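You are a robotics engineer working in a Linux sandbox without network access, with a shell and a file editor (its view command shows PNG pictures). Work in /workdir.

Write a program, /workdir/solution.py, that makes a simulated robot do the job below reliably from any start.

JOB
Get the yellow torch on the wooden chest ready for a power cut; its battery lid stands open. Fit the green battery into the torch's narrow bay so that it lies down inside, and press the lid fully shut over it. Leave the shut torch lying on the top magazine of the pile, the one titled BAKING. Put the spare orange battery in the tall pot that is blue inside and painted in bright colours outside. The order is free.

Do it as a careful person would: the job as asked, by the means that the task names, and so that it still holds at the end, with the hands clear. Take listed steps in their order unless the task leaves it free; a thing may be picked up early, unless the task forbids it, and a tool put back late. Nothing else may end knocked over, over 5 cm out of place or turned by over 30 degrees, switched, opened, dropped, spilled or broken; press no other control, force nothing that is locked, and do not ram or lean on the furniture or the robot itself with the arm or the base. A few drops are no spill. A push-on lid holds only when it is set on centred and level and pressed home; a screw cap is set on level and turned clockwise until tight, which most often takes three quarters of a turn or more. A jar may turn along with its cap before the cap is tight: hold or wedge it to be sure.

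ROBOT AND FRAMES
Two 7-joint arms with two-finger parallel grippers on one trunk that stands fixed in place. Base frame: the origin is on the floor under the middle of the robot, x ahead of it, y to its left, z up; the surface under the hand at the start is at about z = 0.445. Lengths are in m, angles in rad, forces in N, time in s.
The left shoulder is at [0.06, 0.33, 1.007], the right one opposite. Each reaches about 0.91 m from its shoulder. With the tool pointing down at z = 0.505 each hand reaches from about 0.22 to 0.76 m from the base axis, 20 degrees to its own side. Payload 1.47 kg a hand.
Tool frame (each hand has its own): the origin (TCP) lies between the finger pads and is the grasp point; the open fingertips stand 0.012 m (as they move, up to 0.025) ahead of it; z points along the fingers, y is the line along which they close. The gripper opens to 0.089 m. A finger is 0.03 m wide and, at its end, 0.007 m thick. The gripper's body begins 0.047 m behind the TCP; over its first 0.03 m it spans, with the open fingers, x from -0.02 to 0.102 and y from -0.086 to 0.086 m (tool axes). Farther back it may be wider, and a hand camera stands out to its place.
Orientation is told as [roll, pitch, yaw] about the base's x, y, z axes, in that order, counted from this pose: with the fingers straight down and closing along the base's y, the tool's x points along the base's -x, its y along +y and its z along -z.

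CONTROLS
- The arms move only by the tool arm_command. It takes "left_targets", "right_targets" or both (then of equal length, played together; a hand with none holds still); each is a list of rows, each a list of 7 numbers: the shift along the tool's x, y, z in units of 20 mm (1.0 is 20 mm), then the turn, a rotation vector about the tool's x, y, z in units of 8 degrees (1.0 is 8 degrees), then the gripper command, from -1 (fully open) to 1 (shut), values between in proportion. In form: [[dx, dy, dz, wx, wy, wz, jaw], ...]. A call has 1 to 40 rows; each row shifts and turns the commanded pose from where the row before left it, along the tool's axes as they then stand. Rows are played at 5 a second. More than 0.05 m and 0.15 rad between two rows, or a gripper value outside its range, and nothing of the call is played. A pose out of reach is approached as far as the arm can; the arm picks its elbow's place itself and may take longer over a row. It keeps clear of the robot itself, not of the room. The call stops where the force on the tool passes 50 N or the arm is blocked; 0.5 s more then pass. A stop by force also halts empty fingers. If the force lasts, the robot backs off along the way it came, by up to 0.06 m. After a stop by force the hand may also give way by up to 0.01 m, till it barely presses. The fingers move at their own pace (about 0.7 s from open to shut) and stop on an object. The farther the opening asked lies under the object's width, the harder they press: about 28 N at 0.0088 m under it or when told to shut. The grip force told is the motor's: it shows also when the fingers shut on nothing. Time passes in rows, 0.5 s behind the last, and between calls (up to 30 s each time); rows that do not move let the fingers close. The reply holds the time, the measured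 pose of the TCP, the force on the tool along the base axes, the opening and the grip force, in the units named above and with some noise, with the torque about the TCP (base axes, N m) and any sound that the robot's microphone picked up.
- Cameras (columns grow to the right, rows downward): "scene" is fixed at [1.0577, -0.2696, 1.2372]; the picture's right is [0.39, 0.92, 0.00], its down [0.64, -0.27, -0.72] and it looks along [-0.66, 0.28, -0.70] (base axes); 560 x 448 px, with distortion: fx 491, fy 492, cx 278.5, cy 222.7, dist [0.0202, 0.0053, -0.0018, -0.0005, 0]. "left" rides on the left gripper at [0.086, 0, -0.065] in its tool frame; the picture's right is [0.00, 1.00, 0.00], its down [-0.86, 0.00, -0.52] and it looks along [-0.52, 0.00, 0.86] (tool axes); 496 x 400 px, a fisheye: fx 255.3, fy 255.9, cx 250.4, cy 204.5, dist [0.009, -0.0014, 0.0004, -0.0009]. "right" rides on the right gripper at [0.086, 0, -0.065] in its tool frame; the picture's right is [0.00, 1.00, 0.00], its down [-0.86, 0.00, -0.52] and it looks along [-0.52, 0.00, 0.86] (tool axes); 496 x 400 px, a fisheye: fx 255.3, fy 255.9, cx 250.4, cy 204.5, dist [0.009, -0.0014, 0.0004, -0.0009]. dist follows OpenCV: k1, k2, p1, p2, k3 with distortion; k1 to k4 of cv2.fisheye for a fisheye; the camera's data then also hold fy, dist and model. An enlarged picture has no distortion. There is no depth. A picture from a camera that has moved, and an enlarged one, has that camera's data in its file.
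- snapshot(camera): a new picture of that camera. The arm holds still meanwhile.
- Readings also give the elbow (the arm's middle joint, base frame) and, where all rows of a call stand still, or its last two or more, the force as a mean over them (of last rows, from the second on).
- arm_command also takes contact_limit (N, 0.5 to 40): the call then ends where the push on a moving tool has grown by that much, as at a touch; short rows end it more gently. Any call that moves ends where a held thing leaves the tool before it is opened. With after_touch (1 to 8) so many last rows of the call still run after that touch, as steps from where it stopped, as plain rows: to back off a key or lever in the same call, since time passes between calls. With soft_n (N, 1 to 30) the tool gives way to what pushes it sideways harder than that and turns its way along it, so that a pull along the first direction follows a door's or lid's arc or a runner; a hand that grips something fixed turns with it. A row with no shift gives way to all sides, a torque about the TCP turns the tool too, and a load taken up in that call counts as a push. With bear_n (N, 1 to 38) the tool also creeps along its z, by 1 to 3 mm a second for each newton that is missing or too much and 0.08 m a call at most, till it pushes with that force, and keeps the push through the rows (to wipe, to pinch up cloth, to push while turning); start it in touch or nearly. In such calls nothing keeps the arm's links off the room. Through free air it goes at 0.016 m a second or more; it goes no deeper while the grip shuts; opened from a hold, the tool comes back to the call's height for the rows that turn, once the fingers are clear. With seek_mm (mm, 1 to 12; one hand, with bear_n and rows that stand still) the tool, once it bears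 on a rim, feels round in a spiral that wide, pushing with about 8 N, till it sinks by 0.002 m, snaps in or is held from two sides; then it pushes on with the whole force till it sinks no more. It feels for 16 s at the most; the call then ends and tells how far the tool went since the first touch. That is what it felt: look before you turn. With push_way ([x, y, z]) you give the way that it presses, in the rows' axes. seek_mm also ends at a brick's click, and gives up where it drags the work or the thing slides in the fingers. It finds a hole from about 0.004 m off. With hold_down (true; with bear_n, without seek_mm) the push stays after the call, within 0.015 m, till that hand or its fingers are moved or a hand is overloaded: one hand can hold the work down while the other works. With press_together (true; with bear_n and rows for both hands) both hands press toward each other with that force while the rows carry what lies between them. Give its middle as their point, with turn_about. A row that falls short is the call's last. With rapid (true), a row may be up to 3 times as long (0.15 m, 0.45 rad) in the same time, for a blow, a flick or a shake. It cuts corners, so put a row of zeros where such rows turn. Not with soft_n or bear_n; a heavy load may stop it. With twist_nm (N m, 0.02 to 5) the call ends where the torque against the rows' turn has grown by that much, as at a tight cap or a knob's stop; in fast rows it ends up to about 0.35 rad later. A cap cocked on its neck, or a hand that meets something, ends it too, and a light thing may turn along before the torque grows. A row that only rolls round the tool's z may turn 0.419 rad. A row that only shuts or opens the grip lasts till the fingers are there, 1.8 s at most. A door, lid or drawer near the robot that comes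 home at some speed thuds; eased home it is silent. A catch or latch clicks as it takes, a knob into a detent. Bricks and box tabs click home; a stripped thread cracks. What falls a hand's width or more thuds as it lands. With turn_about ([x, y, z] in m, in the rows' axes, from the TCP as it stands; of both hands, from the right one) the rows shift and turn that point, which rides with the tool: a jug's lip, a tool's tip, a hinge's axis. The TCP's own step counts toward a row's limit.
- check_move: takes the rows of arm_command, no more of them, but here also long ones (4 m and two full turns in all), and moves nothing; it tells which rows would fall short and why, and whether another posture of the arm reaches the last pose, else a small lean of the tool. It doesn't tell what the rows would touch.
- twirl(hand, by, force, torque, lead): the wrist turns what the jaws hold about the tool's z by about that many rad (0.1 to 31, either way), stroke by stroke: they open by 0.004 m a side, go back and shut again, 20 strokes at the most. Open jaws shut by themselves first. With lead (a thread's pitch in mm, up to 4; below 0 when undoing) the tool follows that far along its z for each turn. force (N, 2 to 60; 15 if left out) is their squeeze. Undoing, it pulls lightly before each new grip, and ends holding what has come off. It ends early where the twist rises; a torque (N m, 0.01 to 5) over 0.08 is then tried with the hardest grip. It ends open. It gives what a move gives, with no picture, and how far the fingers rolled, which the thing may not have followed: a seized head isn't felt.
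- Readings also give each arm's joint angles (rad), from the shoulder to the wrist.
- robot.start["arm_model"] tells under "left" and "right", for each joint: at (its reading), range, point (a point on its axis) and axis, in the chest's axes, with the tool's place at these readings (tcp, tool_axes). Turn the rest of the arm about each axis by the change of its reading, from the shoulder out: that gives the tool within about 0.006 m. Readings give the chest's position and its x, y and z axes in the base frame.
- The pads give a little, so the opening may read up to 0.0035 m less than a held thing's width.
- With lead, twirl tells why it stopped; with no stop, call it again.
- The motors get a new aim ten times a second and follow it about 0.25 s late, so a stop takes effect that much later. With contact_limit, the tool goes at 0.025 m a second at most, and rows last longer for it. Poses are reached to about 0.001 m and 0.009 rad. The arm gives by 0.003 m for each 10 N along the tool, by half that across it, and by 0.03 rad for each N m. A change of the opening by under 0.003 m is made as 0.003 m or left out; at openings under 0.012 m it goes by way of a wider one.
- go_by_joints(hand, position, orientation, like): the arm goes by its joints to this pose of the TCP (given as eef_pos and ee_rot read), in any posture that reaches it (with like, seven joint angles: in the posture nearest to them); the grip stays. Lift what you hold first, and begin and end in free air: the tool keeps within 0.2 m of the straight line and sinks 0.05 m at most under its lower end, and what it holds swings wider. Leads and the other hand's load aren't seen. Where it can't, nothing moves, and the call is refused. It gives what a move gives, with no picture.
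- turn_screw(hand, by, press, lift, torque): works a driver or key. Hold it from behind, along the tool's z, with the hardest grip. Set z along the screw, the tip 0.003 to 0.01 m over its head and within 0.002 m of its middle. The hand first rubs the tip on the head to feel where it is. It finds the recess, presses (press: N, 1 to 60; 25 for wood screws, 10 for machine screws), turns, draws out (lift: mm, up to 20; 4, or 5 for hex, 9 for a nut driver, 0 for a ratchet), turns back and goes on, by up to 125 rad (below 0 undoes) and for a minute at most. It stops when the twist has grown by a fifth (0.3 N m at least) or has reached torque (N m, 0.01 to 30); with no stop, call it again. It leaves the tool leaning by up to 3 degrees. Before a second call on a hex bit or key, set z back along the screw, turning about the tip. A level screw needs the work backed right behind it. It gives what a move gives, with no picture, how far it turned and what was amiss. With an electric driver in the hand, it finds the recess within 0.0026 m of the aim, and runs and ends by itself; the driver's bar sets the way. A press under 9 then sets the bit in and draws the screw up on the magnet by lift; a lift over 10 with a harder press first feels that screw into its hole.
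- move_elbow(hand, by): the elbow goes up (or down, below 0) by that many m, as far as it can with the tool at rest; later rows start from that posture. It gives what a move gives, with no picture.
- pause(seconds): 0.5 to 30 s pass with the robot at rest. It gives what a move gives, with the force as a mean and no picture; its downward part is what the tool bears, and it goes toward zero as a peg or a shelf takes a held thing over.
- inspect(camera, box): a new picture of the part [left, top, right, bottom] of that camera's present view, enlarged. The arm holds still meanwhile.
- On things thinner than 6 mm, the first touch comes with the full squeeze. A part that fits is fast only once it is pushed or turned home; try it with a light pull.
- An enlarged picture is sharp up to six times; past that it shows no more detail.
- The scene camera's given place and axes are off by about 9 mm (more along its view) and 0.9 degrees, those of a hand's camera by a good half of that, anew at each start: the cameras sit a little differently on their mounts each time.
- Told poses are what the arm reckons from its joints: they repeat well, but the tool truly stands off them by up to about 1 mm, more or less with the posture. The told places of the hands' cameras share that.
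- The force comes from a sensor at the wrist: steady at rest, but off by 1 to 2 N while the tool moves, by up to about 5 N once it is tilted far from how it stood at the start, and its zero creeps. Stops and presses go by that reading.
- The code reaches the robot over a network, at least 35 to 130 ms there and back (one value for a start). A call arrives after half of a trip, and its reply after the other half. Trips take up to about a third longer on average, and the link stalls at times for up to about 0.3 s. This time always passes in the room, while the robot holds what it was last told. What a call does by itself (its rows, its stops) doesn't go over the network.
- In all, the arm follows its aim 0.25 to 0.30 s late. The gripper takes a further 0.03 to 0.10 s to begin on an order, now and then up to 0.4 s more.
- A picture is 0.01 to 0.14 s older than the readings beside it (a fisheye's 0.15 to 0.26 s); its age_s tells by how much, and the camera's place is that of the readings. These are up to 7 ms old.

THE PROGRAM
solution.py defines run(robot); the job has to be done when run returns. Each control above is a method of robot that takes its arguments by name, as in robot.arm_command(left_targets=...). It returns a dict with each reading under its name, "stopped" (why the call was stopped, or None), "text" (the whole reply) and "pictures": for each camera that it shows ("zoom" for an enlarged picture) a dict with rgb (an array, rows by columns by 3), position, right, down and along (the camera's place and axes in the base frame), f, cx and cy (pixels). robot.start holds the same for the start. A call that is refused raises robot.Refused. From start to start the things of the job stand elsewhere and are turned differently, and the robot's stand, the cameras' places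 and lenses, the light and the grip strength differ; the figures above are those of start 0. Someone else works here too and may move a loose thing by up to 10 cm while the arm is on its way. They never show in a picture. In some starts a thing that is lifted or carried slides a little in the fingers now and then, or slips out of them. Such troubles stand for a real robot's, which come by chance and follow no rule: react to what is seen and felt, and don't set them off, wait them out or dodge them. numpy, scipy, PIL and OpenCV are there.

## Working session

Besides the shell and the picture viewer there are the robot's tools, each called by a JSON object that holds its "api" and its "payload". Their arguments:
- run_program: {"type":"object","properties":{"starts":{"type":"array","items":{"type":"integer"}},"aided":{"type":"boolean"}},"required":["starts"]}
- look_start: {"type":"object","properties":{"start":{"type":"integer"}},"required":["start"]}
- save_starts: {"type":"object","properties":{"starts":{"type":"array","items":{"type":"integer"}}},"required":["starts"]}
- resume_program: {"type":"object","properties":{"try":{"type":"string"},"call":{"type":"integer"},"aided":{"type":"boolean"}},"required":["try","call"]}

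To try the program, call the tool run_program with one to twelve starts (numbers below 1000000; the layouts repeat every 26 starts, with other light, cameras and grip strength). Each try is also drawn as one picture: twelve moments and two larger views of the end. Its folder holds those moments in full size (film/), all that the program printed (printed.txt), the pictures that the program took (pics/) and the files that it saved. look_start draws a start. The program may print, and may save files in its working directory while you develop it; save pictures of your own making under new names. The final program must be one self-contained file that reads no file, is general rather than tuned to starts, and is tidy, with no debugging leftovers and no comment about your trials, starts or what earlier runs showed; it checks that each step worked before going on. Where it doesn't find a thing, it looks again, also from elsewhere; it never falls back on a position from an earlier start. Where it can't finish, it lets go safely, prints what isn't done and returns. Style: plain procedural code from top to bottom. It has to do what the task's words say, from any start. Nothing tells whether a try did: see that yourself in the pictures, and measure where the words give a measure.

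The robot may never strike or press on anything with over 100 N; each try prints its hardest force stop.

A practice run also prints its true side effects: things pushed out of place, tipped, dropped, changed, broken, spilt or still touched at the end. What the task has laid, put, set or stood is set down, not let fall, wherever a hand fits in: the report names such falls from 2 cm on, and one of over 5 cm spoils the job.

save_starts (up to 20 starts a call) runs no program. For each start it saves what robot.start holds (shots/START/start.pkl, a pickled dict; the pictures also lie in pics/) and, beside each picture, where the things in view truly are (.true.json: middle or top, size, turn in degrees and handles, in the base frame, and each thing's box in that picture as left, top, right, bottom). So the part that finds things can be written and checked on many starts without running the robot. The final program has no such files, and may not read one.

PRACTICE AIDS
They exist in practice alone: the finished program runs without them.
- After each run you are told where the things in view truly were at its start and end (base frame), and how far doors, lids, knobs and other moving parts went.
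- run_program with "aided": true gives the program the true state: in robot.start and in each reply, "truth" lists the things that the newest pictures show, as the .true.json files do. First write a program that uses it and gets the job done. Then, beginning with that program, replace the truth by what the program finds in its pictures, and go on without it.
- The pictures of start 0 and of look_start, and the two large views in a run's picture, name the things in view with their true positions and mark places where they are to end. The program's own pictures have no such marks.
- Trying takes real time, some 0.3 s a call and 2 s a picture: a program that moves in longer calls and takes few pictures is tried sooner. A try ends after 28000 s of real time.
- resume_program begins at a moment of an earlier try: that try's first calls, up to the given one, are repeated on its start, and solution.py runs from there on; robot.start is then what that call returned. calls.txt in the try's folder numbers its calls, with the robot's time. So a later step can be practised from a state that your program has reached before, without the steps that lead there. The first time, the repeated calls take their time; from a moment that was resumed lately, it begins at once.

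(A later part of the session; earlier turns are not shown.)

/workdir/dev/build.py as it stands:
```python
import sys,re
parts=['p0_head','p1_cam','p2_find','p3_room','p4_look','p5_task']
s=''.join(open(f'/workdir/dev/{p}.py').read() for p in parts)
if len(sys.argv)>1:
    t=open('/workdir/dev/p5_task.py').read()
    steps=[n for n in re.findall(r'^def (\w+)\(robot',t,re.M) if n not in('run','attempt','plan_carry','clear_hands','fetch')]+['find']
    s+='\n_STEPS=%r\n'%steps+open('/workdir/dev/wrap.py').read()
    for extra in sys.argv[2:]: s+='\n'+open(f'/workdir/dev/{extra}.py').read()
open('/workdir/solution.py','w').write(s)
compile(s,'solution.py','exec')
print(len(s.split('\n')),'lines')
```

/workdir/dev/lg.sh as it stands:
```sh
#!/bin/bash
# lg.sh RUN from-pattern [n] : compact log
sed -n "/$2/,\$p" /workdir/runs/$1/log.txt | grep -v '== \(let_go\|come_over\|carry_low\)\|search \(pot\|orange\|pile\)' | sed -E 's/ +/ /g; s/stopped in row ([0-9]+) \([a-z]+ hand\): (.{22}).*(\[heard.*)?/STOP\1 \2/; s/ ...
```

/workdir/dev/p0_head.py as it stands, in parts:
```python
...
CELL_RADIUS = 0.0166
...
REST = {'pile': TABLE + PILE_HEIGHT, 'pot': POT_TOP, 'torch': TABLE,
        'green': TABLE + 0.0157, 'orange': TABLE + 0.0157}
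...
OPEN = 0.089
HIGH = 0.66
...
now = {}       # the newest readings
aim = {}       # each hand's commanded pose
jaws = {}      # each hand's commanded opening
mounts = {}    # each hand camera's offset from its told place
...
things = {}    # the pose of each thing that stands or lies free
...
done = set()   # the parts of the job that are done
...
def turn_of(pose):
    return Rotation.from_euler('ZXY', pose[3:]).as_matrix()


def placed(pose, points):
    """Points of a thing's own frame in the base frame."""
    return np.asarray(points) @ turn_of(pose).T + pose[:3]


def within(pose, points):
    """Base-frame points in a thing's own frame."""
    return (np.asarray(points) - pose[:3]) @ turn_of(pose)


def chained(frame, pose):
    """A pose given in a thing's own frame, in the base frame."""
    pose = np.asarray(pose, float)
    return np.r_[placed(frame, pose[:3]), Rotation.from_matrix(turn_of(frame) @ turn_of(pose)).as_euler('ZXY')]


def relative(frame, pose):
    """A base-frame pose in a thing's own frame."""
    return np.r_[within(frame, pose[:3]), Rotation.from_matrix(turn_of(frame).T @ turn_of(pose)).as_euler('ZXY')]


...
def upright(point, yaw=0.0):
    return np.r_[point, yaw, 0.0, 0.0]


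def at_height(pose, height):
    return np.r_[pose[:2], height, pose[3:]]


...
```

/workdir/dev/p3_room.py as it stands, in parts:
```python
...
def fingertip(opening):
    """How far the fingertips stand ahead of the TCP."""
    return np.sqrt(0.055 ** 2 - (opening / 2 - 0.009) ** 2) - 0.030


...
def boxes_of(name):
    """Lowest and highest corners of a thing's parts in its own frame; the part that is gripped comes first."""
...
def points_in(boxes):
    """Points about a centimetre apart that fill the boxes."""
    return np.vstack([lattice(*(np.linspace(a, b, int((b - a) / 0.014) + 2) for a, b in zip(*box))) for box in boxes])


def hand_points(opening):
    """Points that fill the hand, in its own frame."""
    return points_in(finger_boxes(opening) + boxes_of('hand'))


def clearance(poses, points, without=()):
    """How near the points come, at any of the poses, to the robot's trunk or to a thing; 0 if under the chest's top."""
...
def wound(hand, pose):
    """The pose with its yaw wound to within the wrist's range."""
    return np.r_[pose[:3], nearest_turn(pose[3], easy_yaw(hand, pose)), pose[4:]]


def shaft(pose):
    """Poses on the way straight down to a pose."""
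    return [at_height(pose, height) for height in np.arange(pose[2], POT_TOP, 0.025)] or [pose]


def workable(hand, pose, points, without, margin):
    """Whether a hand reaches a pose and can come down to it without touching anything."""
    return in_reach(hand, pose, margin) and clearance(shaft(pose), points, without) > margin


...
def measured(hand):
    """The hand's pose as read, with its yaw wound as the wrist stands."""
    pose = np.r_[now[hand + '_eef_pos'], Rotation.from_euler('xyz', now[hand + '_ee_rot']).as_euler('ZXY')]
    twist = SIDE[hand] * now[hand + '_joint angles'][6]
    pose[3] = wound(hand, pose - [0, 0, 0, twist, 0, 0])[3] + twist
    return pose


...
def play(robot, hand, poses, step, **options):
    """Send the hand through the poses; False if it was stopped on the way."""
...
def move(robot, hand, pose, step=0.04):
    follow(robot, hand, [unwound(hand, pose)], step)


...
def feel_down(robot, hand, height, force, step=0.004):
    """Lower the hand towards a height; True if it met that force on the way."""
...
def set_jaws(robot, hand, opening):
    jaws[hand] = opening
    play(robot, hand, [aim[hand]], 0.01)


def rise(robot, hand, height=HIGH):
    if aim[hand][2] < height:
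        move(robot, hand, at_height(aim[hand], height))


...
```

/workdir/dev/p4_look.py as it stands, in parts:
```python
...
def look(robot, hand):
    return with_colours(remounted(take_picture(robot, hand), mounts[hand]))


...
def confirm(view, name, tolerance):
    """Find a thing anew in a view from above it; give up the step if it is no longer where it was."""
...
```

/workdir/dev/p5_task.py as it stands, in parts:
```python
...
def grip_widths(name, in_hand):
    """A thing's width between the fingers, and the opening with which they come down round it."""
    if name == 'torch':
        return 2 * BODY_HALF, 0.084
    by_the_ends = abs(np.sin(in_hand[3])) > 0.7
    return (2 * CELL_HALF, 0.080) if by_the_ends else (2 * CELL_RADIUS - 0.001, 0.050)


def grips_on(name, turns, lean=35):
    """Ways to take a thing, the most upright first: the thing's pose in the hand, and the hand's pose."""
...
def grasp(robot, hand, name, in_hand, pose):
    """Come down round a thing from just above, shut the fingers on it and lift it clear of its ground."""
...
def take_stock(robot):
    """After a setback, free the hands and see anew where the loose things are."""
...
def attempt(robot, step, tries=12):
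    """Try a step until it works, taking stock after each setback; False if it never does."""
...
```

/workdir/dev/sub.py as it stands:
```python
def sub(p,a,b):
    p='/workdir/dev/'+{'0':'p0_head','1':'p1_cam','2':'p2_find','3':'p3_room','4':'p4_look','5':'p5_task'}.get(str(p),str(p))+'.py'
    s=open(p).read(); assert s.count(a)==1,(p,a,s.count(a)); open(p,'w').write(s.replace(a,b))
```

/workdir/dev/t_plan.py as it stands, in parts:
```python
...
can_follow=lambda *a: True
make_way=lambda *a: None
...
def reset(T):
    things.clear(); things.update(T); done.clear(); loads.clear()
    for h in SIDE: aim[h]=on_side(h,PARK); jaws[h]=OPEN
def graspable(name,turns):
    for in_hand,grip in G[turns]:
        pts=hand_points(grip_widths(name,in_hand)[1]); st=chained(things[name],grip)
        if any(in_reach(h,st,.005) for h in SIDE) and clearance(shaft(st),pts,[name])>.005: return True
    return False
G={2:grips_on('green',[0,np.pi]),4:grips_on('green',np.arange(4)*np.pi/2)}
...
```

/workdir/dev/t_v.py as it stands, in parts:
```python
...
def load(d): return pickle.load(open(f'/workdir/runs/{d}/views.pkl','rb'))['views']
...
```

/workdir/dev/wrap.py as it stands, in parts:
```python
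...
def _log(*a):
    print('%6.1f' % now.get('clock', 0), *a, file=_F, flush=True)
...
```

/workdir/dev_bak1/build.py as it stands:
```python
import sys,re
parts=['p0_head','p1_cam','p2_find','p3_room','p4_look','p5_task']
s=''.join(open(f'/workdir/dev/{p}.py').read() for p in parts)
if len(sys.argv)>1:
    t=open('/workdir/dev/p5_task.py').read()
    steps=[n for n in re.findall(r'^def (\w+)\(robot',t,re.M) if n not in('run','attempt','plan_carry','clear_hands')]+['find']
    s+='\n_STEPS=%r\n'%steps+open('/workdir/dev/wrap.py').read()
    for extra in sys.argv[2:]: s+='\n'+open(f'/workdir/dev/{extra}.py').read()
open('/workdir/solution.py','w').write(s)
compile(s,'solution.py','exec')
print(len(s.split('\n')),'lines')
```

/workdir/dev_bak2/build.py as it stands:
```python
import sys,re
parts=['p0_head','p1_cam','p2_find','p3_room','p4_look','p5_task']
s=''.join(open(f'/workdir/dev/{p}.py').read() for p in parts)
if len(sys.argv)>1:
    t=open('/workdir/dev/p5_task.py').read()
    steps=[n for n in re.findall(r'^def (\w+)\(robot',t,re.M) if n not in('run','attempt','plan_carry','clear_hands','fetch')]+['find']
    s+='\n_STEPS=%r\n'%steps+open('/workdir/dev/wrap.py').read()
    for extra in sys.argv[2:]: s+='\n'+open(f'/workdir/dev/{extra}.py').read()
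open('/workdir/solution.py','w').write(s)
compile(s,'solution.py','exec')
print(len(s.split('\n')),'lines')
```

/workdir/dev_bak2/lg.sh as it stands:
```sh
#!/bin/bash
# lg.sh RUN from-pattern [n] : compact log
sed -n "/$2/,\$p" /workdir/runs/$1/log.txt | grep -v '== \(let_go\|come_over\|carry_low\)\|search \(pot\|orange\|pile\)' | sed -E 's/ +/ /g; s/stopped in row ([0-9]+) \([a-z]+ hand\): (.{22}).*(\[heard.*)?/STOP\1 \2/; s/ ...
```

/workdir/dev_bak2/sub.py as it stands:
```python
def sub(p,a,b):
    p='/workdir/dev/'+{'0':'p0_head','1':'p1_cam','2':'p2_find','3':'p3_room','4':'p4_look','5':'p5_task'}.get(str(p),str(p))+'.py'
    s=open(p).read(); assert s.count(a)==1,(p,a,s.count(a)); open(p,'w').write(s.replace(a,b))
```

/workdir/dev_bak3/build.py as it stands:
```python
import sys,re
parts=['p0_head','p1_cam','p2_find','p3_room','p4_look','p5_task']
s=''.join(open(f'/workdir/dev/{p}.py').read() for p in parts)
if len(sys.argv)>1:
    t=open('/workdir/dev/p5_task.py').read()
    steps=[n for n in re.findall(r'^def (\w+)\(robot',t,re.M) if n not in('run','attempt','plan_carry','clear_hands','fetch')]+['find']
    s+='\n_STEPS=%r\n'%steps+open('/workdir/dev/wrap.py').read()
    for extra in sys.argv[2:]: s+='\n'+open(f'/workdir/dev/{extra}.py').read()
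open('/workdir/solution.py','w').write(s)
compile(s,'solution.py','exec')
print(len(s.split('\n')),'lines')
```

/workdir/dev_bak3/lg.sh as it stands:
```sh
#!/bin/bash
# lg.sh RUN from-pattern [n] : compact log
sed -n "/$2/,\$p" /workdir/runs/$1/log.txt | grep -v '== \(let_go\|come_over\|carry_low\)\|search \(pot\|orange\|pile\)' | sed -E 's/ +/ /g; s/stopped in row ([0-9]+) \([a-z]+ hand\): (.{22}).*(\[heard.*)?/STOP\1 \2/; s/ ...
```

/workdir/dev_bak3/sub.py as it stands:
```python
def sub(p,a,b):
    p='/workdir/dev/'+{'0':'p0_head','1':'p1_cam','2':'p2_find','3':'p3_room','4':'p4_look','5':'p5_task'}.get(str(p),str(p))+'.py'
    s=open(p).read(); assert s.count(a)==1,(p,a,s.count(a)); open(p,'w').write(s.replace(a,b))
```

```bash
cd /workdir && cat > /tmp/p.py <<'EOF'
import sys; sys.path.insert(0,'dev')
from sub import sub
sub(5,'''def pick_up(robot, hand, name, in_hand, grip):
    """Look at a thing from high up and from close by, and take it."""
    rise(robot, hand)
    jaws[hand] = OPEN
    travel(robot, hand, at_height(chained(things[name], grip), HIGH))
    confirm(look(robot, hand), name, 0.03)

    jaws[hand] = grip_widths(name, in_hand)[1]
    pose = chained(things[name], grip)
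    if not workable(hand, pose, hand_points(jaws[hand]), [name], 0.002):
''','''def approach(robot, hand, name, grip, opening):
    """Look at a thing from high up and from close by, and come over a pose in its frame; that pose in the base's."""
    rise(robot, hand)
    jaws[hand] = OPEN
    travel(robot, hand, at_height(chained(things[name], grip), HIGH))
    confirm(look(robot, hand), name, 0.03)

    jaws[hand] = opening
    pose = chained(things[name], grip)
    if not workable(hand, pose, hand_points(opening), [name], 0.002):
''')
sub(5,'''    move(robot, hand, at_height(pose, aim[hand][2] - 0.015))
    grasp(robot, hand, name, in_hand, pose)
''','''    move(robot, hand, at_height(pose, aim[hand][2] - 0.015))
    return pose


def pick_up(robot, hand, name, in_hand, grip):
    grasp(robot, hand, name, in_hand, approach(robot, hand, name, grip, grip_widths(name, in_hand)[1]))
''')
sub(5,'''                way = [at_height(aim[hand], max(aim[hand][2], HIGH)), at_height(start, HIGH), start,
                       at_height(start, HIGH), at_height(end, HIGH), end]
                if can_follow(robot, hand, way):
''','''                if can_follow(robot, hand, way_over(aim[hand], start) + way_over(start, end)):
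''')
sub(5,'''        if can_follow(robot, hand, [at_height(aim[hand], max(aim[hand][2], HIGH)), at_height(start, HIGH), start, end]):
''','''        if can_follow(robot, hand, way_over(aim[hand], start) + [end]):
''')
sub(3,'''def travel(robot, hand, pose):
    """Go to a pose by a way that leads over everything."""
    pose = wound(hand, pose)
    start = at_height(aim[hand], max(aim[hand][2], HIGH))
    end = at_height(pose, max(pose[2], HIGH))
''','''def way_over(start, end):
    """Poses that lead up from one pose, over everything and down to another."""
    return [at_height(start, max(start[2], HIGH)), at_height(end, max(end[2], HIGH)), end]


def travel(robot, hand, pose):
    """Go to a pose by a way that leads over everything."""
    start, end, pose = way_over(aim[hand], wound(hand, pose))
''')
sub(3,'''def in_reach(hand, pose, margin):
    """Whether the wrist lies within the arm's length of the shoulder at that pose."""
    x, y, z = within(pose, [0.06, 0.33 * SIDE[hand], 1.007])
''','''def bearing(hand, point):
    """How far out a point lies from a hand's shoulder, seen from above, and in which direction."""
    x, y, _ = point[:3] - SHOULDER[hand]
    return np.hypot(x, y), np.arctan2(y, x)


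def in_reach(hand, pose, margin):
    """Whether the wrist lies within the arm's length of the shoulder at that pose."""
    x, y, z = within(pose, SHOULDER[hand])
''')
sub(3,"np.arctan2(pose[1] - 0.33 * SIDE[hand], pose[0] - 0.06) + SIDE","bearing(hand, pose)[1] + SIDE")
sub(0,'''# Hands: their side, their widest opening and the height at which they clear everything.
SIDE = {'left': 1, 'right': -1}
''','''# Hands: their side and shoulder, their widest opening and the height at which they clear everything.
SIDE = {'left': 1, 'right': -1}
SHOULDER = {hand: np.array([0.06, 0.33 * side, 1.007]) for hand, side in SIDE.items()}
''')
sub(5,'''def relay(robot, name, suits):
''','''def drags_on(name):
    """Ways to drag a thing lengthwise with the shut fingertips on its top: (hand, first pose, last pose)."""
    pose, body = things[name], points_in(boxes_of(name))
    top, stations = (0.049, [0.01, 0.04]) if name == 'torch' else (CELL_RADIUS, [0.0, 0.02, -0.02])
    for length, hand in product((0.08, -0.08, 0.13, -0.13), SIDE):
        shift = np.r_[length * turn_of(pose)[:, 0], 0, 0, 0]
        if bearing(hand, pose + shift)[0] > 0.71 or clearance([pose + shift], body + [0, 0, 0.002], [name]) < 0.02:
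            continue
        for lean, turn, station in product(np.radians([25, 38]), np.radians([90, -90, 180]), stations):
            touch = placed(pose, [station, 0, top])
            leaning = np.r_[touch, bearing(hand, touch)[1], 0, -lean]
            start = wound(hand, chained(leaning, [0.015 - 0.008 * abs(np.sin(turn)), 0, fingertip(0.0), turn, 0, 0]))
            if name != 'torch' or clearance(shaft(at_height(start, start[2] + 0.01)), hand_points(0.0)) > 0.004:
                yield hand, start, start + shift


def drag_in(robot, name):
    """Drag a thing that lies too far out for any grip nearer."""
    for hand, start, end in drags_on(name):
        if not all(workable(hand, pose, hand_points(0.0), [name], 0.005) for pose in (start, end)):
            continue
        make_way(robot, hand)
        if can_follow(robot, hand, way_over(aim[hand], start) + [end]):
            touch = approach(robot, hand, name, relative(things[name], start), 0.03)
            set_jaws(robot, hand, 0.0)
            if feel_down(robot, hand, touch[2] - 0.012, 3.0, 0.003):
                pressed = at_height(aim[hand], aim[hand][2] - 0.002)
                play(robot, hand, [pressed, pressed + end - start], 0.004, contact_limit=25.0)
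            return rise(robot, hand)


def relay(robot, name, suits):
''')
sub(5,'''    if name != 'torch' and clearance([things[name]]''','''    if min(bearing(hand, things[name])[0] for hand in SIDE) > 0.71:
        drag_in(robot, name)
    elif name != 'torch' and clearance([things[name]]''')
sub(5,"raise RuntimeError(f'the fingers had no room to take the {name}')","raise RuntimeError(f'the {name} lay where the fingers could not take it')")
EOF
python /tmp/p.py && cat > dev/t_far2.py <<'EOF'
exec(open('/workdir/dev/t_plan.py').read().split("if __name__")[0])
rng=np.random.default_rng(0)
G['t']=grips_on('torch',[0,np.pi],22)
def draggable(name):
    for hand,start,end in drags_on(name):
        if all(workable(hand, pose, hand_points(0.0), [name], 0.005) for pose in (start, end)): return True
    return False
for name in ('green','torch'):
  for d in np.arange(.71,.80,.01):
    r=[];q=[]
    for i in range(40):
        y=rng.uniform(-.15,.05); p=upright([.06+np.sqrt(d*d-(abs(y)-.33)**2),y,REST[name]],rng.uniform(0,6.28))
        reset({name:p}); a=graspable(name,4 if name=='green' else 't'); r.append(a); q.append(a or draggable(name))
    print(name,'%.2f grip %.2f any %.2f'%(d,np.mean(r),np.mean(q)))
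EOF
python dev/t_far2.py
```

```text
green 0.71 grip 1.00 any 1.00
green 0.72 grip 1.00 any 1.00
green 0.73 grip 0.85 any 1.00
green 0.74 grip 0.00 any 0.90
green 0.75 grip 0.00 any 0.80
green 0.76 grip 0.00 any 0.75
green 0.77 grip 0.00 any 0.45
green 0.78 grip 0.00 any 0.00
green 0.79 grip 0.00 any 0.00
green 0.80 grip 0.00 any 0.00
torch 0.71 grip 1.00 any 1.00
torch 0.72 grip 0.82 any 0.90
torch 0.73 grip 0.53 any 0.80
torch 0.74 grip 0.17 any 0.72
torch 0.75 grip 0.00 any 0.57
torch 0.76 grip 0.00 any 0.10
torch 0.77 grip 0.00 any 0.00
torch 0.78 grip 0.00 any 0.00
torch 0.79 grip 0.00 any 0.00
torch 0.80 grip 0.00 any 0.00
```

```bash
cd /workdir && python - <<'EOF'
import pickle
d=pickle.load(open('runs/025_start52/views.pkl','rb'))
v=[v for v in d['views'] if v['call']<100][-1]
m={k:x.tolist() for k,x in d['mounts'].items()}; t={k:x.tolist() for k,x in v['things'].items()}
open('dev/x_drag.py','w').write('''
def _run(robot):
    now.update(robot.pause(seconds=0.5))
    for hand in SIDE: aim[hand], jaws[hand] = measured(hand), OPEN
    mounts.update({k:np.array(v) for k,v in %r.items()})
    things.update({k:np.array(v) for k,v in %r.items()})
    take_stock(robot)
    def first(robot):
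        relay(robot,'green',lambda goal: True)
    attempt(robot,first,3)
    for name in ('torch','green','torch'):
        _log('#### forced',name)
        try: drag_in(robot,name); look(robot,'right'); take_stock(robot)
        except RuntimeError as e: _log('err',e); take_stock(robot)
'''%(m,t))
print(t)
EOF
python dev/build.py dev x_drag
```

```text
{'pile': [0.5180833333333337, 0.2933055555555562, 0.4825, 0.04908738521234052, 0.0, 0.0], 'pot': [0.45944444444444466, -0.2348888888888887, 0.595, 0.0, 0.0, 0.0], 'torch': [0.47152834501955787, 0.05054315332209055, 0.445, -0.42810137366233003, 0.0, 0.0], 'green': [0.6909909210767643, -0.058686647269599254, 0.4607, -0.7729663231386525, 0.0, 0.0]}
1498 lines
```

{"api": "resume_program", "payload": {"try": "025_start52", "call": 83, "aided": true}}

```text
start 52: the program ran to its end; ended at 383 s after 173 calls; force stops 0; side effects: none; picture: runs/026_start52/film.png
truly, at the start (base frame, m): rechargeable battery middle [0.69, -0.061, 0.461], turned -134.0 degrees; battery bay of the torch top [0.489, 0.041, 0.45], turned -114.0 degrees; battery lid of the torch middle [0.534, 0.021, 0.532], turned to 100.0 degrees (shut 0.0, open 100.0); torch middle [0.471, 0.049, 0.473], turned -114.0 degrees; magazine middle [0.519, 0.294, 0.479], turned 91.0 degrees; rechargeable battery middle [0.596, -0.106, 0.461], turned 64.0 degrees; painted pot middle [0.458, -0.235, 0.52], turned 95.0 degrees; torch switch middle [0.436, 0.065, 0.51], turned to -0.0 degrees (shut 0.0, open 50.0); magazine middle [0.519, 0.289, 0.471], turned 98.0 degrees; magazine middle [0.519, 0.287, 0.464], turned 90.0 degrees; magazine middle [0.519, 0.294, 0.456], turned 96.0 degrees; magazine middle [0.519, 0.29, 0.449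], turned 94.0 degrees; chest lid middle [0.54, 0.24, 0.428], turned to -0.0 degrees (shut 0.0, open 98.0)
truly, at the end (base frame, m): rechargeable battery middle [0.699, -0.03, 0.461], turned -151.0 degrees; battery bay of the torch top [0.489, 0.041, 0.45], turned -114.0 degrees; battery lid of the torch middle [0.534, 0.021, 0.532], turned to 100.0 degrees (shut 0.0, open 100.0); torch middle [0.471, 0.049, 0.473], turned -114.0 degrees; magazine middle [0.519, 0.294, 0.479], turned 91.0 degrees; rechargeable battery middle [0.458, -0.234, 0.465], turned 55.0 degrees; painted pot middle [0.459, -0.234, 0.52], turned 95.0 degrees; tv remote channel up key middle [0.452, 0.55, 0.466], slid to -0.0 (shut 0.0, open 0.002); tv remote mute key middle [0.486, 0.55, 0.466], slid to -0.0 (shut 0.0, open 0.002); tv remote power key middle [0.416, 0.55, 0.466], slid to -0.0 (shut 0.0, open 0.002); tv remote middle [0.504, 0.55, 0.455], turned 90.0 degrees; disc player remote stop key middle [0.472, 0.64, 0.466], slid to -0.0 (shut 0.0, open 0.002); disc player remote play key middle [0.436, 0.64, 0.466], slid to -0.0 (shut 0.0, open 0.002); disc player remote eject key middle [0.506, 0.64, 0.466], slid to -0.0 (shut 0.0, open 0.002); disc player remote middle [0.524, 0.64, 0.455], turned 90.0 degrees; magazine middle [0.519, 0.289, 0.471], turned 98.0 degrees
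truly, parts that move: battery lid of the torch turns from 0 (shut) to 100 (open) degrees: 100 at the start, 100 to 100 on the way, 100 at the end; torch switch turns from 0 (shut) to 50 (open) degrees: -0 at the start, -0 to -0 on the way, -0 at the end; chest lid turns from 0 (shut) to 98 (open) degrees: -0 at the start, -0 to -0 on the way, -0 at the end; tv remote channel up key slides from 0 (shut) to 2 (open) mm: -0 at the start, -0 to -0 on the way, -0 at the end; tv remote mute key slides from 0 (shut) to 2 (open) mm: -0 at the start, -0 to -0 on the way, -0 at the end; tv remote power key slides from 0 (shut) to 2 (open) mm: -0 at the start, -0 to -0 on the way, -0 at the end; disc player remote stop key slides from 0 (shut) to 2 (open) mm: -0 at the start, -0 to -0 on the way, -0 at the end; disc player remote play key slides from 0 (shut) to 2 (open) mm: -0 at the start, -0 to -0 on the way, -0 at the end
first: the green lay where the fingers could not take it
```

```bash
cd /workdir && dev/lg.sh 026_start52 '== relay' 200 | grep -v 'r n[0-9]* \[[45][0-9.]* -*[0-9.]* 7[0-9]\|joints\|plan green None\|search torch' | sed -E 's/ lid 100.0 t\[0.471.*//' | cut -c1-150 | uniq -f2 | head -80
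```

```text
 140.7 == relay green
 140.7 == drag_in green
 149.8 == approach left green
 154.2 #22 l n17 [717.5 -3.7 659.5 | 153.0 0.2 37.8] F [0.3 0.3 0.0] w 0.0888 q(26,68,-2,82,-18,-8,17) 
 155.5 #24 truth r[0.739 -0.016 0.461]/-136.0/72
 155.5 search green 1 0.99 [736.4 -15.6 460.7 | 313.6 0.0 0.0] err(-2.1 -1.6 -0.3 | -0.4) tilt 72 0.1s
 157.8 #25 l n3 [719.8 0.1 566.0 | 153.0 0.2 37.7] F [0.3 0.2 0.1] w 0.03 q(25,85,-2,66,-17,-9,16) 
 159.0 #27 truth r[0.739 -0.016 0.461]/-136.0/72
 159.0 search green 1 0.98 [738.3 -14.0 460.7 | 314.1 0.0 0.0] err(-1.9 0.9 -0.3 | 0.1) tilt 72 0.1s
 159.0 fit pale 1.00 1.00 [736.5 -15.1 460.1 | -45.9 0.0 0.0] change [-0.5 -2.1 -0.6 | 0.0 0.0 0.0] err(-2.4 -1.2 -0.9 | 0.1) tilt 72
 160.7 #29 l n1 [719.4 -0.1 551.5 | 153.5 0.1 37.7] F [0.2 0.0 -0.3] w 0.03 q(26,88,-2,63,-16,-9,16) 
 162.0 #30 l n1 [719.5 1.0 551.4 | 153.5 0.1 38.2] F [0.1 0.2 0.0] w 0.0 q(26,89,-2,63,-16,-10,16) 
 166.1 #31 l n19 [720.5 0.3 504.3 | 153.5 0.1 38.2] F [0.6 0.1 0.7] w 0.0 q(25,101,-0,46,-15,-6,14) STOP17 the force on the tool 
 171.2 #32 l n22 [666.6 57.3 504.6 | 153.4 0.1 38.2] F [1.6 -0.3 3.5] w 0.0 q(26,88,-6,77,-14,-25,16) 
 172.8 #33 l n4 [666.5 58.0 660.3 | 153.5 0.2 37.9] F [0.5 0.1 0.0] w 0.0 q(25,59,-5,103,-17,-21,16) 
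 172.8 !! relay the green lay where the fingers could not take it
 172.8 == take_stock
 172.8 == park_hands
 174.6 #34 l n2 [666.7 57.5 720.0 | 153.5 0.2 37.9] F [0.3 0.3 0.1] w 0.0 q(23,50,-3,108,-19,-17,16) 
 183.5 #39 truth r[0.685 0.041 0.461]/-136.0/72
 198.1 search green 4 0.86 [681.1 38.8 460.7 | 311.2 0.0 0.0] err(-1.1 -4.4 -0.3 | -2.8) tilt 72 0.2s
 198.1 == relay green
 203.1 plan green ('left' '[-2.9 0.0 13.6 | -0.0 0.0 -12.0]' 'end' '[658.6 42.5 474.3 | 300.0 0.0 -12.0]') 0.0s
 203.1 == pick_up left green
 203.1 == approach left green
 208.9 #56 l n21 [679.0 40.4 659.5 | 311.3 0.1 -12.0] F [0.1 0.1 -0.2] w 0.0888 q(26,62,-3,78,14,30,145) 
 210.2 #58 truth r[0.685 0.041 0.461]/-136.0/72
 210.2 search green 1 0.99 [684.8 42.6 460.7 | 315.5 0.0 0.0] err(-1.3 1.0 -0.3 | 1.5) tilt 72 0.1s
 212.2 #59 l n4 [682.8 44.4 533.8 | 315.4 0.0 -12.0] F [0.2 0.5 -0.3] w 0.05 q(26,83,-3,60,16,26,148) 
 213.4 #61 truth r[0.685 0.041 0.461]/-136.0/72
 213.4 search green 1 0.81 [684.1 42.8 460.7 | 314.1 0.0 0.0] err(-1.9 0.6 -0.3 | 0.1) tilt 72 0.1s
 213.4 fit pale 1.00 1.00 [684.8 42.5 460.8 | -45.8 0.0 0.0] change [0.6 0.3 0.1 | 0.1 0.0 0.0] err(-1.2 0.9 -0.2 | 0.2) tilt 72
 214.8 #63 l n1 [683.2 44.3 518.5 | 314.1 0.0 -12.0] F [0.3 0.1 -0.1] w 0.05 q(26,87,-3,56,16,27,147) 
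 214.8 == grasp left green
 218.1 #64 l n12 [683.2 45.4 473.6 | 314.1 0.0 -12.0] F [0.3 0.1 0.1] w 0.05 q(25,99,-4,40,15,30,148) 
 219.1 #65 l n1 [683.1 45.1 473.7 | 314.1 0.0 -12.0] F [-0.2 0.5 0.0] w 0.0328 q(25,99,-4,40,15,30,148) 
 220.6 #66 l n4 [682.6 44.3 498.0 | 314.1 0.0 -12.0] F [0.2 0.1 -1.2] w 0.0328 q(26,91,-3,50,16,28,147) 
 220.6 == put_down left
 222.3 #68 l n5 [658.5 42.2 498.5 | 300.0 0.1 -12.1] F [0.3 0.2 -0.9] w 0.0328 q(24,86,2,60,13,24,132) 
 226.3 #69 l n26 [659.5 42.3 473.9 | 300.0 0.2 -12.1] F [-0.4 0.4 0.7] w 0.0328 q(24,92,1,53,13,25,132) STOP16 the force on the tool 
 228.5 #71 l n1 [658.6 42.7 473.8 | 300.0 0.2 -12.1] F [0.2 0.0 0.1] w 0.0496 q(24,92,1,54,13,25,132) 
 230.3 #72 l n5 [658.7 42.6 513.4 | 300.0 0.2 -12.1] F [0.2 0.0 -0.2] w 0.0496 q(24,83,1,64,14,23,131) 
 231.9 #73 l n4 [659.6 42.9 659.8 | 300.1 0.1 -12.1] F [0.4 0.2 0.3] w 0.0496 q(25,59,-1,83,16,29,132) 
 231.9 #### forced torch
 231.9 == drag_in torch
 231.9 == approach left torch
 240.2 #76 l n35 [477.1 48.9 660.2 | 56.0 -24.8 0.0] F [0.4 0.3 -0.2] w 0.0884 q(14,43,12,115,-131,4,28) 
 241.6 #78 truth r[0.661 0.039 0.461]/-150.0/72
 241.6 search green 1 0.96 [655.3 39.0 460.7 | 297.2 0.0 0.0] err(-2.9 -5.0 -0.3 | -2.8) tilt 72 0.1s
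 243.7 #79 l n2 [472.7 48.5 604.2 | 55.4 -24.7 0.0] F [0.3 0.3 -0.1] w 0.0304 q(10,53,17,111,-138,10,30) 
 244.9 #81 truth r[0.661 0.039 0.461]/-150.0/72
 246.2 #82 l n1 [472.7 49.3 588.9 | 56.5 -24.7 -0.0] F [0.1 0.4 -0.1] w 0.0304 q(9,56,18,110,-139,12,31) 
 247.4 #83 l n1 [472.5 49.0 589.0 | 56.5 -24.7 -0.0] F [0.3 0.2 -0.2] w 0.0 q(9,56,18,110,-139,12,31) 
 253.7 #84 l n28 [473.6 47.6 506.6 | 56.5 -24.8 0.0] F [0.2 0.0 -0.2] w 0.0 q(8,71,20,100,-146,16,32) 
 255.1 #85 l n4 [473.7 48.4 660.4 | 56.5 -24.8 0.0] F [0.3 0.2 0.1] w 0.0 q(14,43,12,116,-131,4,28) 
 256.4 #87 truth r[0.661 0.039 0.461]/-150.0/72
 256.4 == take_stock
 256.4 == park_hands
 257.6 #88 l n2 [473.9 47.9 719.6 | 56.5 -24.7 0.1] F [0.9 -0.2 -0.3] w 0.0 q(26,33,-1,121,-117,-5,19) 
 267.2 #93 truth r[0.661 0.039 0.461]/-150.0/72
 281.7 search green 4 0.88 [656.1 37.7 460.7 | 297.7 0.0 0.0] err(-1.3 -4.9 -0.3 | -2.3) tilt 72 0.2s
 281.7 #### forced green
 281.7 == drag_in green
 281.7 == approach right green
 285.8 #108 r n11 [656.9 38.4 660.0 | -238.9 -24.7 -0.4] F [-0.3 0.0 -0.1] w 0.0888 q(27,61,4,86,-15,8,101) 
 287.0 #110 truth r[0.661 0.039 0.461]/-150.0/72
 287.0 search green 1 0.97 [660.3 40.8 460.7 | 300.0 0.0 0.0] err(-1.9 0.2 -0.3 | 0.0) tilt 72 0.1s
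 288.8 #111 r n3 [656.8 39.0 562.0 | -238.4 -24.9 -0.2] F [-0.1 0.0 -0.1] w 0.0296 q(29,78,2,74,-13,4,100) 
 290.1 #113 truth r[0.661 0.039 0.461]/-150.0/72
 290.1 search green 1 0.96 [659.5 39.9 460.7 | 303.8 0.0 0.0] err(-1.5 -0.8 -0.3 | 3.7) tilt 72 0.1s
 290.1 fit pale 0.99 1.00 [659.6 41.1 460.3 | -60.0 0.0 0.0] change [-1.0 0.8 -0.4 | -3.8 0.0 0.0] err(-2.5 -0.1 -0.7 | -0.0) tilt 72
 291.5 #115 r n1 [656.3 39.5 547.4 | -238.4 -24.9 -0.2] F [-0.2 0.1 -0.4] w 0.0296 q(29,81,2,71,-13,4,100) 
 292.5 #116 r n1 [656.2 39.5 547.2 | -238.4 -24.9 -0.2] F [0.0 -0.1 0.0] w 0.0 q(29,81,2,71,-13,4,100) 
 296.9 #117 r n20 [656.6 40.2 500.2 | -238.4 -24.9 -0.2] F [-0.4 0.0 0.6] w 0.0 q(29,91,3,59,-12,5,98) STOP19 the force on the tool 
 301.9 #118 r n22 [695.6 -29.6 500.2 | -238.5 -24.9 -0.3] F [-0.4 1.3 2.8] w 0.0 q(19,91,8,59,-13,6,89) 
 303.7 #119 r n5 [695.5 -30.0 660.5 | -238.4 -24.9 -0.2] F [-0.1 0.3 0.2] w 0.0 q(17,62,8,86,-14,8,91) 
 304.9 #121 truth r[0.699 -0.03 0.461]/-151.0/72
 304.9 == take_stock
 304.9 == park_hands
 306.3 #122 r n2 [696.1 -30.6 720.6 | -238.4 -24.9 -0.2] F [-0.1 0.1 0.1] w 0.0 q(16,54,10,91,-13,12,91) 
```

```bash
cd /workdir && cat > /tmp/p.py <<'EOF'
import sys; sys.path.insert(0,'dev')
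from sub import sub
sub(5,'''            if feel_down(robot, hand, touch[2] - 0.012, 3.0, 0.003):
                pressed = at_height(aim[hand], aim[hand][2] - 0.002)
                play(robot, hand, [pressed, pressed + end - start], 0.004, contact_limit=25.0)
''','''            feel_down(robot, hand, touch[2] - 0.016, 3.0, 0.003)
            pressed = at_height(aim[hand], aim[hand][2] - 0.002)
            play(robot, hand, [pressed, pressed + end - start], 0.004, contact_limit=25.0)
''')
sub(5,'''    """Drag a thing that lies too far out for any grip nearer."""''','''    """Drag a thing nearer that lies too far out for any grip; in an empty bay the fingertips catch on its end."""''')
s=open('dev/x_drag.py').read()
s=s[:s.index("    def first")]+'''    def forced():
        _log('#### forced')
        try: drag_in(robot,'torch'); look(robot,'right'); take_stock(robot)
        except RuntimeError as e: _log('err',e); take_stock(robot)
    forced(); forced()
    attempt(robot,fit_green); attempt(robot,shut_lid); done.add('lid')
    forced(); forced()
    attempt(robot,lay_torch)
'''
open('dev/x_drag.py','w').write(s)
EOF
python /tmp/p.py; python dev/build.py dev x_drag
```

```text
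1499 lines
```

{"api": "resume_program", "payload": {"try": "025_start52", "call": 83, "aided": true}}

```text
start 52: the program ran to its end; ended at 903 s after 458 calls; force stops 0; side effects: none; picture: runs/027_start52/film.png
truly, at the start (base frame, m): rechargeable battery middle [0.69, -0.061, 0.461], turned -134.0 degrees; battery bay of the torch top [0.489, 0.041, 0.45], turned -114.0 degrees; battery lid of the torch middle [0.534, 0.021, 0.532], turned to 100.0 degrees (shut 0.0, open 100.0); torch middle [0.471, 0.049, 0.473], turned -114.0 degrees; magazine middle [0.519, 0.294, 0.479], turned 91.0 degrees; rechargeable battery middle [0.596, -0.106, 0.461], turned 64.0 degrees; painted pot middle [0.458, -0.235, 0.52], turned 95.0 degrees; torch switch middle [0.436, 0.065, 0.51], turned to -0.0 degrees (shut 0.0, open 50.0); magazine middle [0.519, 0.289, 0.471], turned 98.0 degrees; magazine middle [0.519, 0.287, 0.464], turned 90.0 degrees; magazine middle [0.519, 0.294, 0.456], turned 96.0 degrees; magazine middle [0.519, 0.29, 0.449], turned 94.0 degrees; chest lid middle [0.54, 0.24, 0.428], turned to -0.0 degrees (shut 0.0, open 98.0)
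truly, at the end (base frame, m): rechargeable battery middle [0.739, -0.016, 0.461], turned -136.0 degrees; battery bay of the torch top [0.516, 0.315, 0.487], turned 3.0 degrees; battery lid of the torch middle [0.516, 0.313, 0.528], turned to -0.0 degrees (shut 0.0, open 100.0); torch middle [0.518, 0.295, 0.51], turned 3.0 degrees; magazine middle [0.519, 0.294, 0.479], turned 91.0 degrees; painted pot middle [0.459, -0.234, 0.52], turned 95.0 degrees; torch switch middle [0.52, 0.256, 0.548], turned to -0.0 degrees (shut 0.0, open 50.0); magazine middle [0.519, 0.289, 0.471], turned 98.0 degrees; magazine middle [0.519, 0.287, 0.464], turned 90.0 degrees; magazine middle [0.519, 0.294, 0.456], turned 96.0 degrees; magazine middle [0.519, 0.29, 0.449], turned 94.0 degrees; chest lid middle [0.54, 0.24, 0.428], turned to -0.0 degrees (shut 0.0, open 98.0); tv remote mute key middle [0.486, 0.55, 0.466], slid to -0.0 (shut 0.0, open 0.002); tv remote channel up key middle [0.452, 0.55, 0.466], slid to -0.0 (shut 0.0, open 0.002); tv remote middle [0.504, 0.55, 0.455], turned 90.0 degrees; tv remote power key middle [0.416, 0.55, 0.466], slid to -0.0 (shut 0.0, open 0.002)
truly, parts that move: battery lid of the torch turns from 0 (shut) to 100 (open) degrees: 100 at the start, -0 to 100 on the way, -0 at the end; torch switch turns from 0 (shut) to 50 (open) degrees: -0 at the start, -0 to -0 on the way, -0 at the end; chest lid turns from 0 (shut) to 98 (open) degrees: -0 at the start, -0 to -0 on the way, -0 at the end; tv remote channel up key slides from 0 (shut) to 2 (open) mm: -0 at the start, -0 to -0 on the way, -0 at the end; tv remote mute key slides from 0 (shut) to 2 (open) mm: -0 at the start, -0 to -0 on the way, -0 at the end; tv remote power key slides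 from 0 (shut) to 2 (open) mm: -0 at the start, -0 to -0 on the way, -0 at the end; disc player remote stop key slides from 0 (shut) to 2 (open) mm: -0 at the start, -0 to -0 on the way, -0 at the end; disc player remote play key slides from 0 (shut) to 2 (open) mm: -0 at the start, -0 to -0 on the way, -0 at the end
fit_green: the green lay where the fingers could not take it
fit_green: the green lay where the fingers could not take it
fit_green: the green lay where the fingers could not take it
fit_green: the green lay where the fingers could not take it
fit_green: the green lay where the fingers could not take it
fit_green: the green lay where the fingers could not take it
fit_green: the green lay where the fingers could not take it
fit_green: the green lay where the fingers could not take it
fit_green: the green lay where the fingers could not take it
fit_green: the green lay where the fingers could not take it
fit_green: the green lay where the fingers could not take it
fit_green: the green lay where the fingers could not take it
```

```bash
cd /workdir && grep -n 'forced\|drag_in\|err \|truth' runs/027_start52/log.txt | sed -E 's/ +/ /g; s/r\[0.458[^ ]* [^ ]* [^ ]*//; s/, / /g' | grep -v 'search\|fit ' | cut -d' ' -f3- | sed -E 's/^#[0-9]+ //' | uniq | cut -c1-140 | head -60; grep -A3 'forced' runs/027_start52/log.txt | grep -c approach;  grep 'n2[0-9] .* w 0.0 \|n3[0-9] .* w 0.0 ' runs/027_start52/log.txt | cut -c1-150
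```

```text
truth r[0.739 -0.016 0.461]/-136.0/72 lid 100.0 t[0.471 0.049 0.473]/-114.0/0  p[0.459 -0.234 0.52]/95.0/0
truth r[0.739 -0.016 0.461]/-136.0/72 lid 100.0 t[0.471 0.049 0.473]/-114.0/0 p[0.459 -0.234 0.52]/95.0/0
truth r[0.739 -0.016 0.461]/-136.0/72 lid 100.0 t[0.471 0.049 0.473]/-114.0/0  p[0.459 -0.234 0.52]/95.0/0
#### forced
== drag_in torch
truth r[0.739 -0.016 0.461]/-136.0/72 lid 100.0 t[0.471 0.049 0.473]/-114.0/0  p[0.459 -0.234 0.52]/95.0/0
truth r[0.739 -0.016 0.461]/-136.0/72 lid 100.0 t[0.511 0.031 0.473]/-120.0/0 p[0.459 -0.234 0.52]/95.0/0
truth r[0.739 -0.016 0.461]/-136.0/72 lid 100.0 t[0.511 0.031 0.473]/-120.0/0  p[0.459 -0.234 0.52]/95.0/0
truth r[0.739 -0.016 0.461]/-136.0/72 lid 100.0 t[0.511 0.031 0.473]/-120.0/0 p[0.459 -0.234 0.52]/95.0/0
truth r[0.739 -0.016 0.461]/-136.0/72 lid 100.0 t[0.511 0.031 0.473]/-120.0/0  p[0.459 -0.234 0.52]/95.0/0
#### forced
== drag_in torch
truth r[0.739 -0.016 0.461]/-136.0/72 lid 100.0 t[0.511 0.031 0.473]/-120.0/0  p[0.459 -0.234 0.52]/95.0/0
truth r[0.739 -0.016 0.461]/-136.0/72 lid 100.0 t[0.579 -0.007 0.473]/-120.0/0 p[0.459 -0.234 0.52]/95.0/0
truth r[0.739 -0.016 0.461]/-136.0/72 lid 100.0 t[0.579 -0.007 0.473]/-120.0/0  p[0.459 -0.234 0.52]/95.0/0
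truth r[0.739 -0.016 0.461]/-136.0/72 lid 100.0 t[0.579 -0.007 0.473]/-120.0/0 p[0.459 -0.234 0.52]/95.0/0
truth r[0.739 -0.016 0.461]/-136.0/72 lid 100.0 t[0.579 -0.007 0.473]/-120.0/0  p[0.459 -0.234 0.52]/95.0/0
truth r[0.739 -0.016 0.461]/-136.0/72 lid 100.0 t[0.579 -0.007 0.473]/-120.0/0 p[0.459 -0.234 0.52]/95.0/0
== drag_in green
truth r[0.739 -0.016 0.461]/-136.0/72 lid 100.0 t[0.579 -0.007 0.473]/-120.0/0  p[0.459 -0.234 0.52]/95.0/0
truth r[0.739 -0.016 0.461]/-136.0/72 lid 100.0 t[0.579 -0.007 0.473]/-120.0/0 p[0.459 -0.234 0.52]/95.0/0
truth r[0.739 -0.016 0.461]/-136.0/72 lid 100.0 t[0.579 -0.007 0.473]/-120.0/0  p[0.459 -0.234 0.52]/95.0/0
truth r[0.739 -0.016 0.461]/-136.0/72 lid 100.0 t[0.579 -0.007 0.473]/-120.0/0 p[0.459 -0.234 0.52]/95.0/0
== drag_in green
truth r[0.739 -0.016 0.461]/-136.0/72 lid 100.0 t[0.579 -0.007 0.473]/-120.0/0  p[0.459 -0.234 0.52]/95.0/0
truth r[0.739 -0.016 0.461]/-136.0/72 lid 100.0 t[0.579 -0.007 0.473]/-120.0/0 p[0.459 -0.234 0.52]/95.0/0
truth r[0.739 -0.016 0.461]/-136.0/72 lid 100.0 t[0.579 -0.007 0.473]/-120.0/0  p[0.459 -0.234 0.52]/95.0/0
truth r[0.739 -0.016 0.461]/-136.0/72 lid 100.0 t[0.579 -0.007 0.473]/-120.0/0 p[0.459 -0.234 0.52]/95.0/0
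== drag_in green
truth r[0.739 -0.016 0.461]/-136.0/72 lid 100.0 t[0.579 -0.007 0.473]/-120.0/0  p[0.459 -0.234 0.52]/95.0/0
truth r[0.739 -0.016 0.461]/-136.0/72 lid 100.0 t[0.579 -0.007 0.473]/-120.0/0 p[0.459 -0.234 0.52]/95.0/0
truth r[0.739 -0.016 0.461]/-136.0/72 lid 100.0 t[0.579 -0.007 0.473]/-120.0/0  p[0.459 -0.234 0.52]/95.0/0
truth r[0.739 -0.016 0.461]/-136.0/72 lid 100.0 t[0.579 -0.007 0.473]/-120.0/0 p[0.459 -0.234 0.52]/95.0/0
== drag_in green
truth r[0.739 -0.016 0.461]/-136.0/72 lid 100.0 t[0.579 -0.007 0.473]/-120.0/0  p[0.459 -0.234 0.52]/95.0/0
truth r[0.739 -0.016 0.461]/-136.0/72 lid 100.0 t[0.579 -0.007 0.473]/-120.0/0 p[0.459 -0.234 0.52]/95.0/0
truth r[0.739 -0.016 0.461]/-136.0/72 lid 100.0 t[0.579 -0.007 0.473]/-120.0/0  p[0.459 -0.234 0.52]/95.0/0
truth r[0.739 -0.016 0.461]/-136.0/72 lid 100.0 t[0.579 -0.007 0.473]/-120.0/0 p[0.459 -0.234 0.52]/95.0/0
== drag_in green
truth r[0.739 -0.016 0.461]/-136.0/72 lid 100.0 t[0.579 -0.007 0.473]/-120.0/0  p[0.459 -0.234 0.52]/95.0/0
truth r[0.739 -0.016 0.461]/-136.0/72 lid 100.0 t[0.579 -0.007 0.473]/-120.0/0 p[0.459 -0.234 0.52]/95.0/0
truth r[0.739 -0.016 0.461]/-136.0/72 lid 100.0 t[0.579 -0.007 0.473]/-120.0/0  p[0.459 -0.234 0.52]/95.0/0
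truth r[0.739 -0.016 0.461]/-136.0/72 lid 100.0 t[0.579 -0.007 0.473]/-120.0/0 p[0.459 -0.234 0.52]/95.0/0
== drag_in green
truth r[0.739 -0.016 0.461]/-136.0/72 lid 100.0 t[0.579 -0.007 0.473]/-120.0/0  p[0.459 -0.234 0.52]/95.0/0
truth r[0.739 -0.016 0.461]/-136.0/72 lid 100.0 t[0.579 -0.007 0.473]/-120.0/0 p[0.459 -0.234 0.52]/95.0/0
truth r[0.739 -0.016 0.461]/-136.0/72 lid 100.0 t[0.579 -0.007 0.473]/-120.0/0  p[0.459 -0.234 0.52]/95.0/0
truth r[0.739 -0.016 0.461]/-136.0/72 lid 100.0 t[0.579 -0.007 0.473]/-120.0/0 p[0.459 -0.234 0.52]/95.0/0
== drag_in green
truth r[0.739 -0.016 0.461]/-136.0/72 lid 100.0 t[0.579 -0.007 0.473]/-120.0/0  p[0.459 -0.234 0.52]/95.0/0
truth r[0.739 -0.016 0.461]/-136.0/72 lid 100.0 t[0.579 -0.007 0.473]/-120.0/0 p[0.459 -0.234 0.52]/95.0/0
truth r[0.739 -0.016 0.461]/-136.0/72 lid 100.0 t[0.579 -0.007 0.473]/-120.0/0  p[0.459 -0.234 0.52]/95.0/0
truth r[0.739 -0.016 0.461]/-136.0/72 lid 100.0 t[0.579 -0.007 0.473]/-120.0/0 p[0.459 -0.234 0.52]/95.0/0
== drag_in green
truth r[0.739 -0.016 0.461]/-136.0/72 lid 100.0 t[0.579 -0.007 0.473]/-120.0/0  p[0.459 -0.234 0.52]/95.0/0
truth r[0.739 -0.016 0.461]/-136.0/72 lid 100.0 t[0.579 -0.007 0.473]/-120.0/0 p[0.459 -0.234 0.52]/95.0/0
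truth r[0.739 -0.016 0.461]/-136.0/72 lid 100.0 t[0.579 -0.007 0.473]/-120.0/0  p[0.459 -0.234 0.52]/95.0/0
truth r[0.739 -0.016 0.461]/-136.0/72 lid 100.0 t[0.579 -0.007 0.473]/-120.0/0 p[0.459 -0.234 0.52]/95.0/0
== drag_in green
truth r[0.739 -0.016 0.461]/-136.0/72 lid 100.0 t[0.579 -0.007 0.473]/-120.0/0  p[0.459 -0.234 0.52]/95.0/0
0
 163.8    #30 l n29 [472.7 49.5 502.8 | 57.4 -25.0 -0.1] F [0.3, 0.2, 0.2] w 0.0 q(3,73,23,101,-144,20,27) stopped in row 29 (left hand): the force on
 168.9    #31 l n22 [545.0 16.1 500.3 | 57.4 -25.0 -0.1] F [0.0, 0.1, 0.2] w 0.0 q(13,78,15,82,-122,8,11) 
 219.5    #65 l n29 [512.1 30.9 502.2 | 57.0 -24.7 -0.2] F [0.3, 0.0, 0.2] w 0.0 q(6,76,21,92,-133,14,16) stopped in row 29 (left hand): the force on 
 224.3    #66 l n21 [582.4 -7.6 502.2 | 57.0 -24.7 -0.2] F [-0.5, 0.7, 3.7] w 0.0 q(14,83,15,75,-98,7,-14) 
 724.1    #352 r n25 [597.9 -18.8 537.3 | -30.8 -0.1 0.1] F [-0.4, 0.3, 0.2] w 0.0 q(5,84,36,69,-56,45,-93) 
 739.2    #361 r n22 [579.6 -3.1 525.7 | -28.9 0.1 0.3] F [-1.3, -0.6, 2.6] w 0.0 q(7,84,35,70,-56,43,-92) stopped in row 13 (right hand): the force o
 762.7    #375 l n29 [583.4 -4.6 515.7 | 57.6 -25.0 -0.1] F [0.4, -0.2, 1.0] w 0.0 q(19,79,8,77,-95,2,-9) stopped in row 27 (left hand): the force on 
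 767.8    #376 l n22 [515.7 33.6 515.6 | 57.6 -25.2 -0.1] F [1.7, -1.0, 4.2] w 0.0 q(9,73,19,92,-134,12,22) 
 819.9    #410 l n29 [512.9 30.7 515.7 | 58.9 -25.2 0.0] F [0.2, 0.1, 0.6] w 0.0 q(6,73,21,94,-133,15,19) stopped in row 27 (left hand): the force on 
 825.0    #411 l n22 [578.9 -11.4 515.2 | 58.7 -25.2 -0.1] F [-0.7, 0.8, 4.1] w 0.0 q(14,80,15,77,-101,8,-8) 
```

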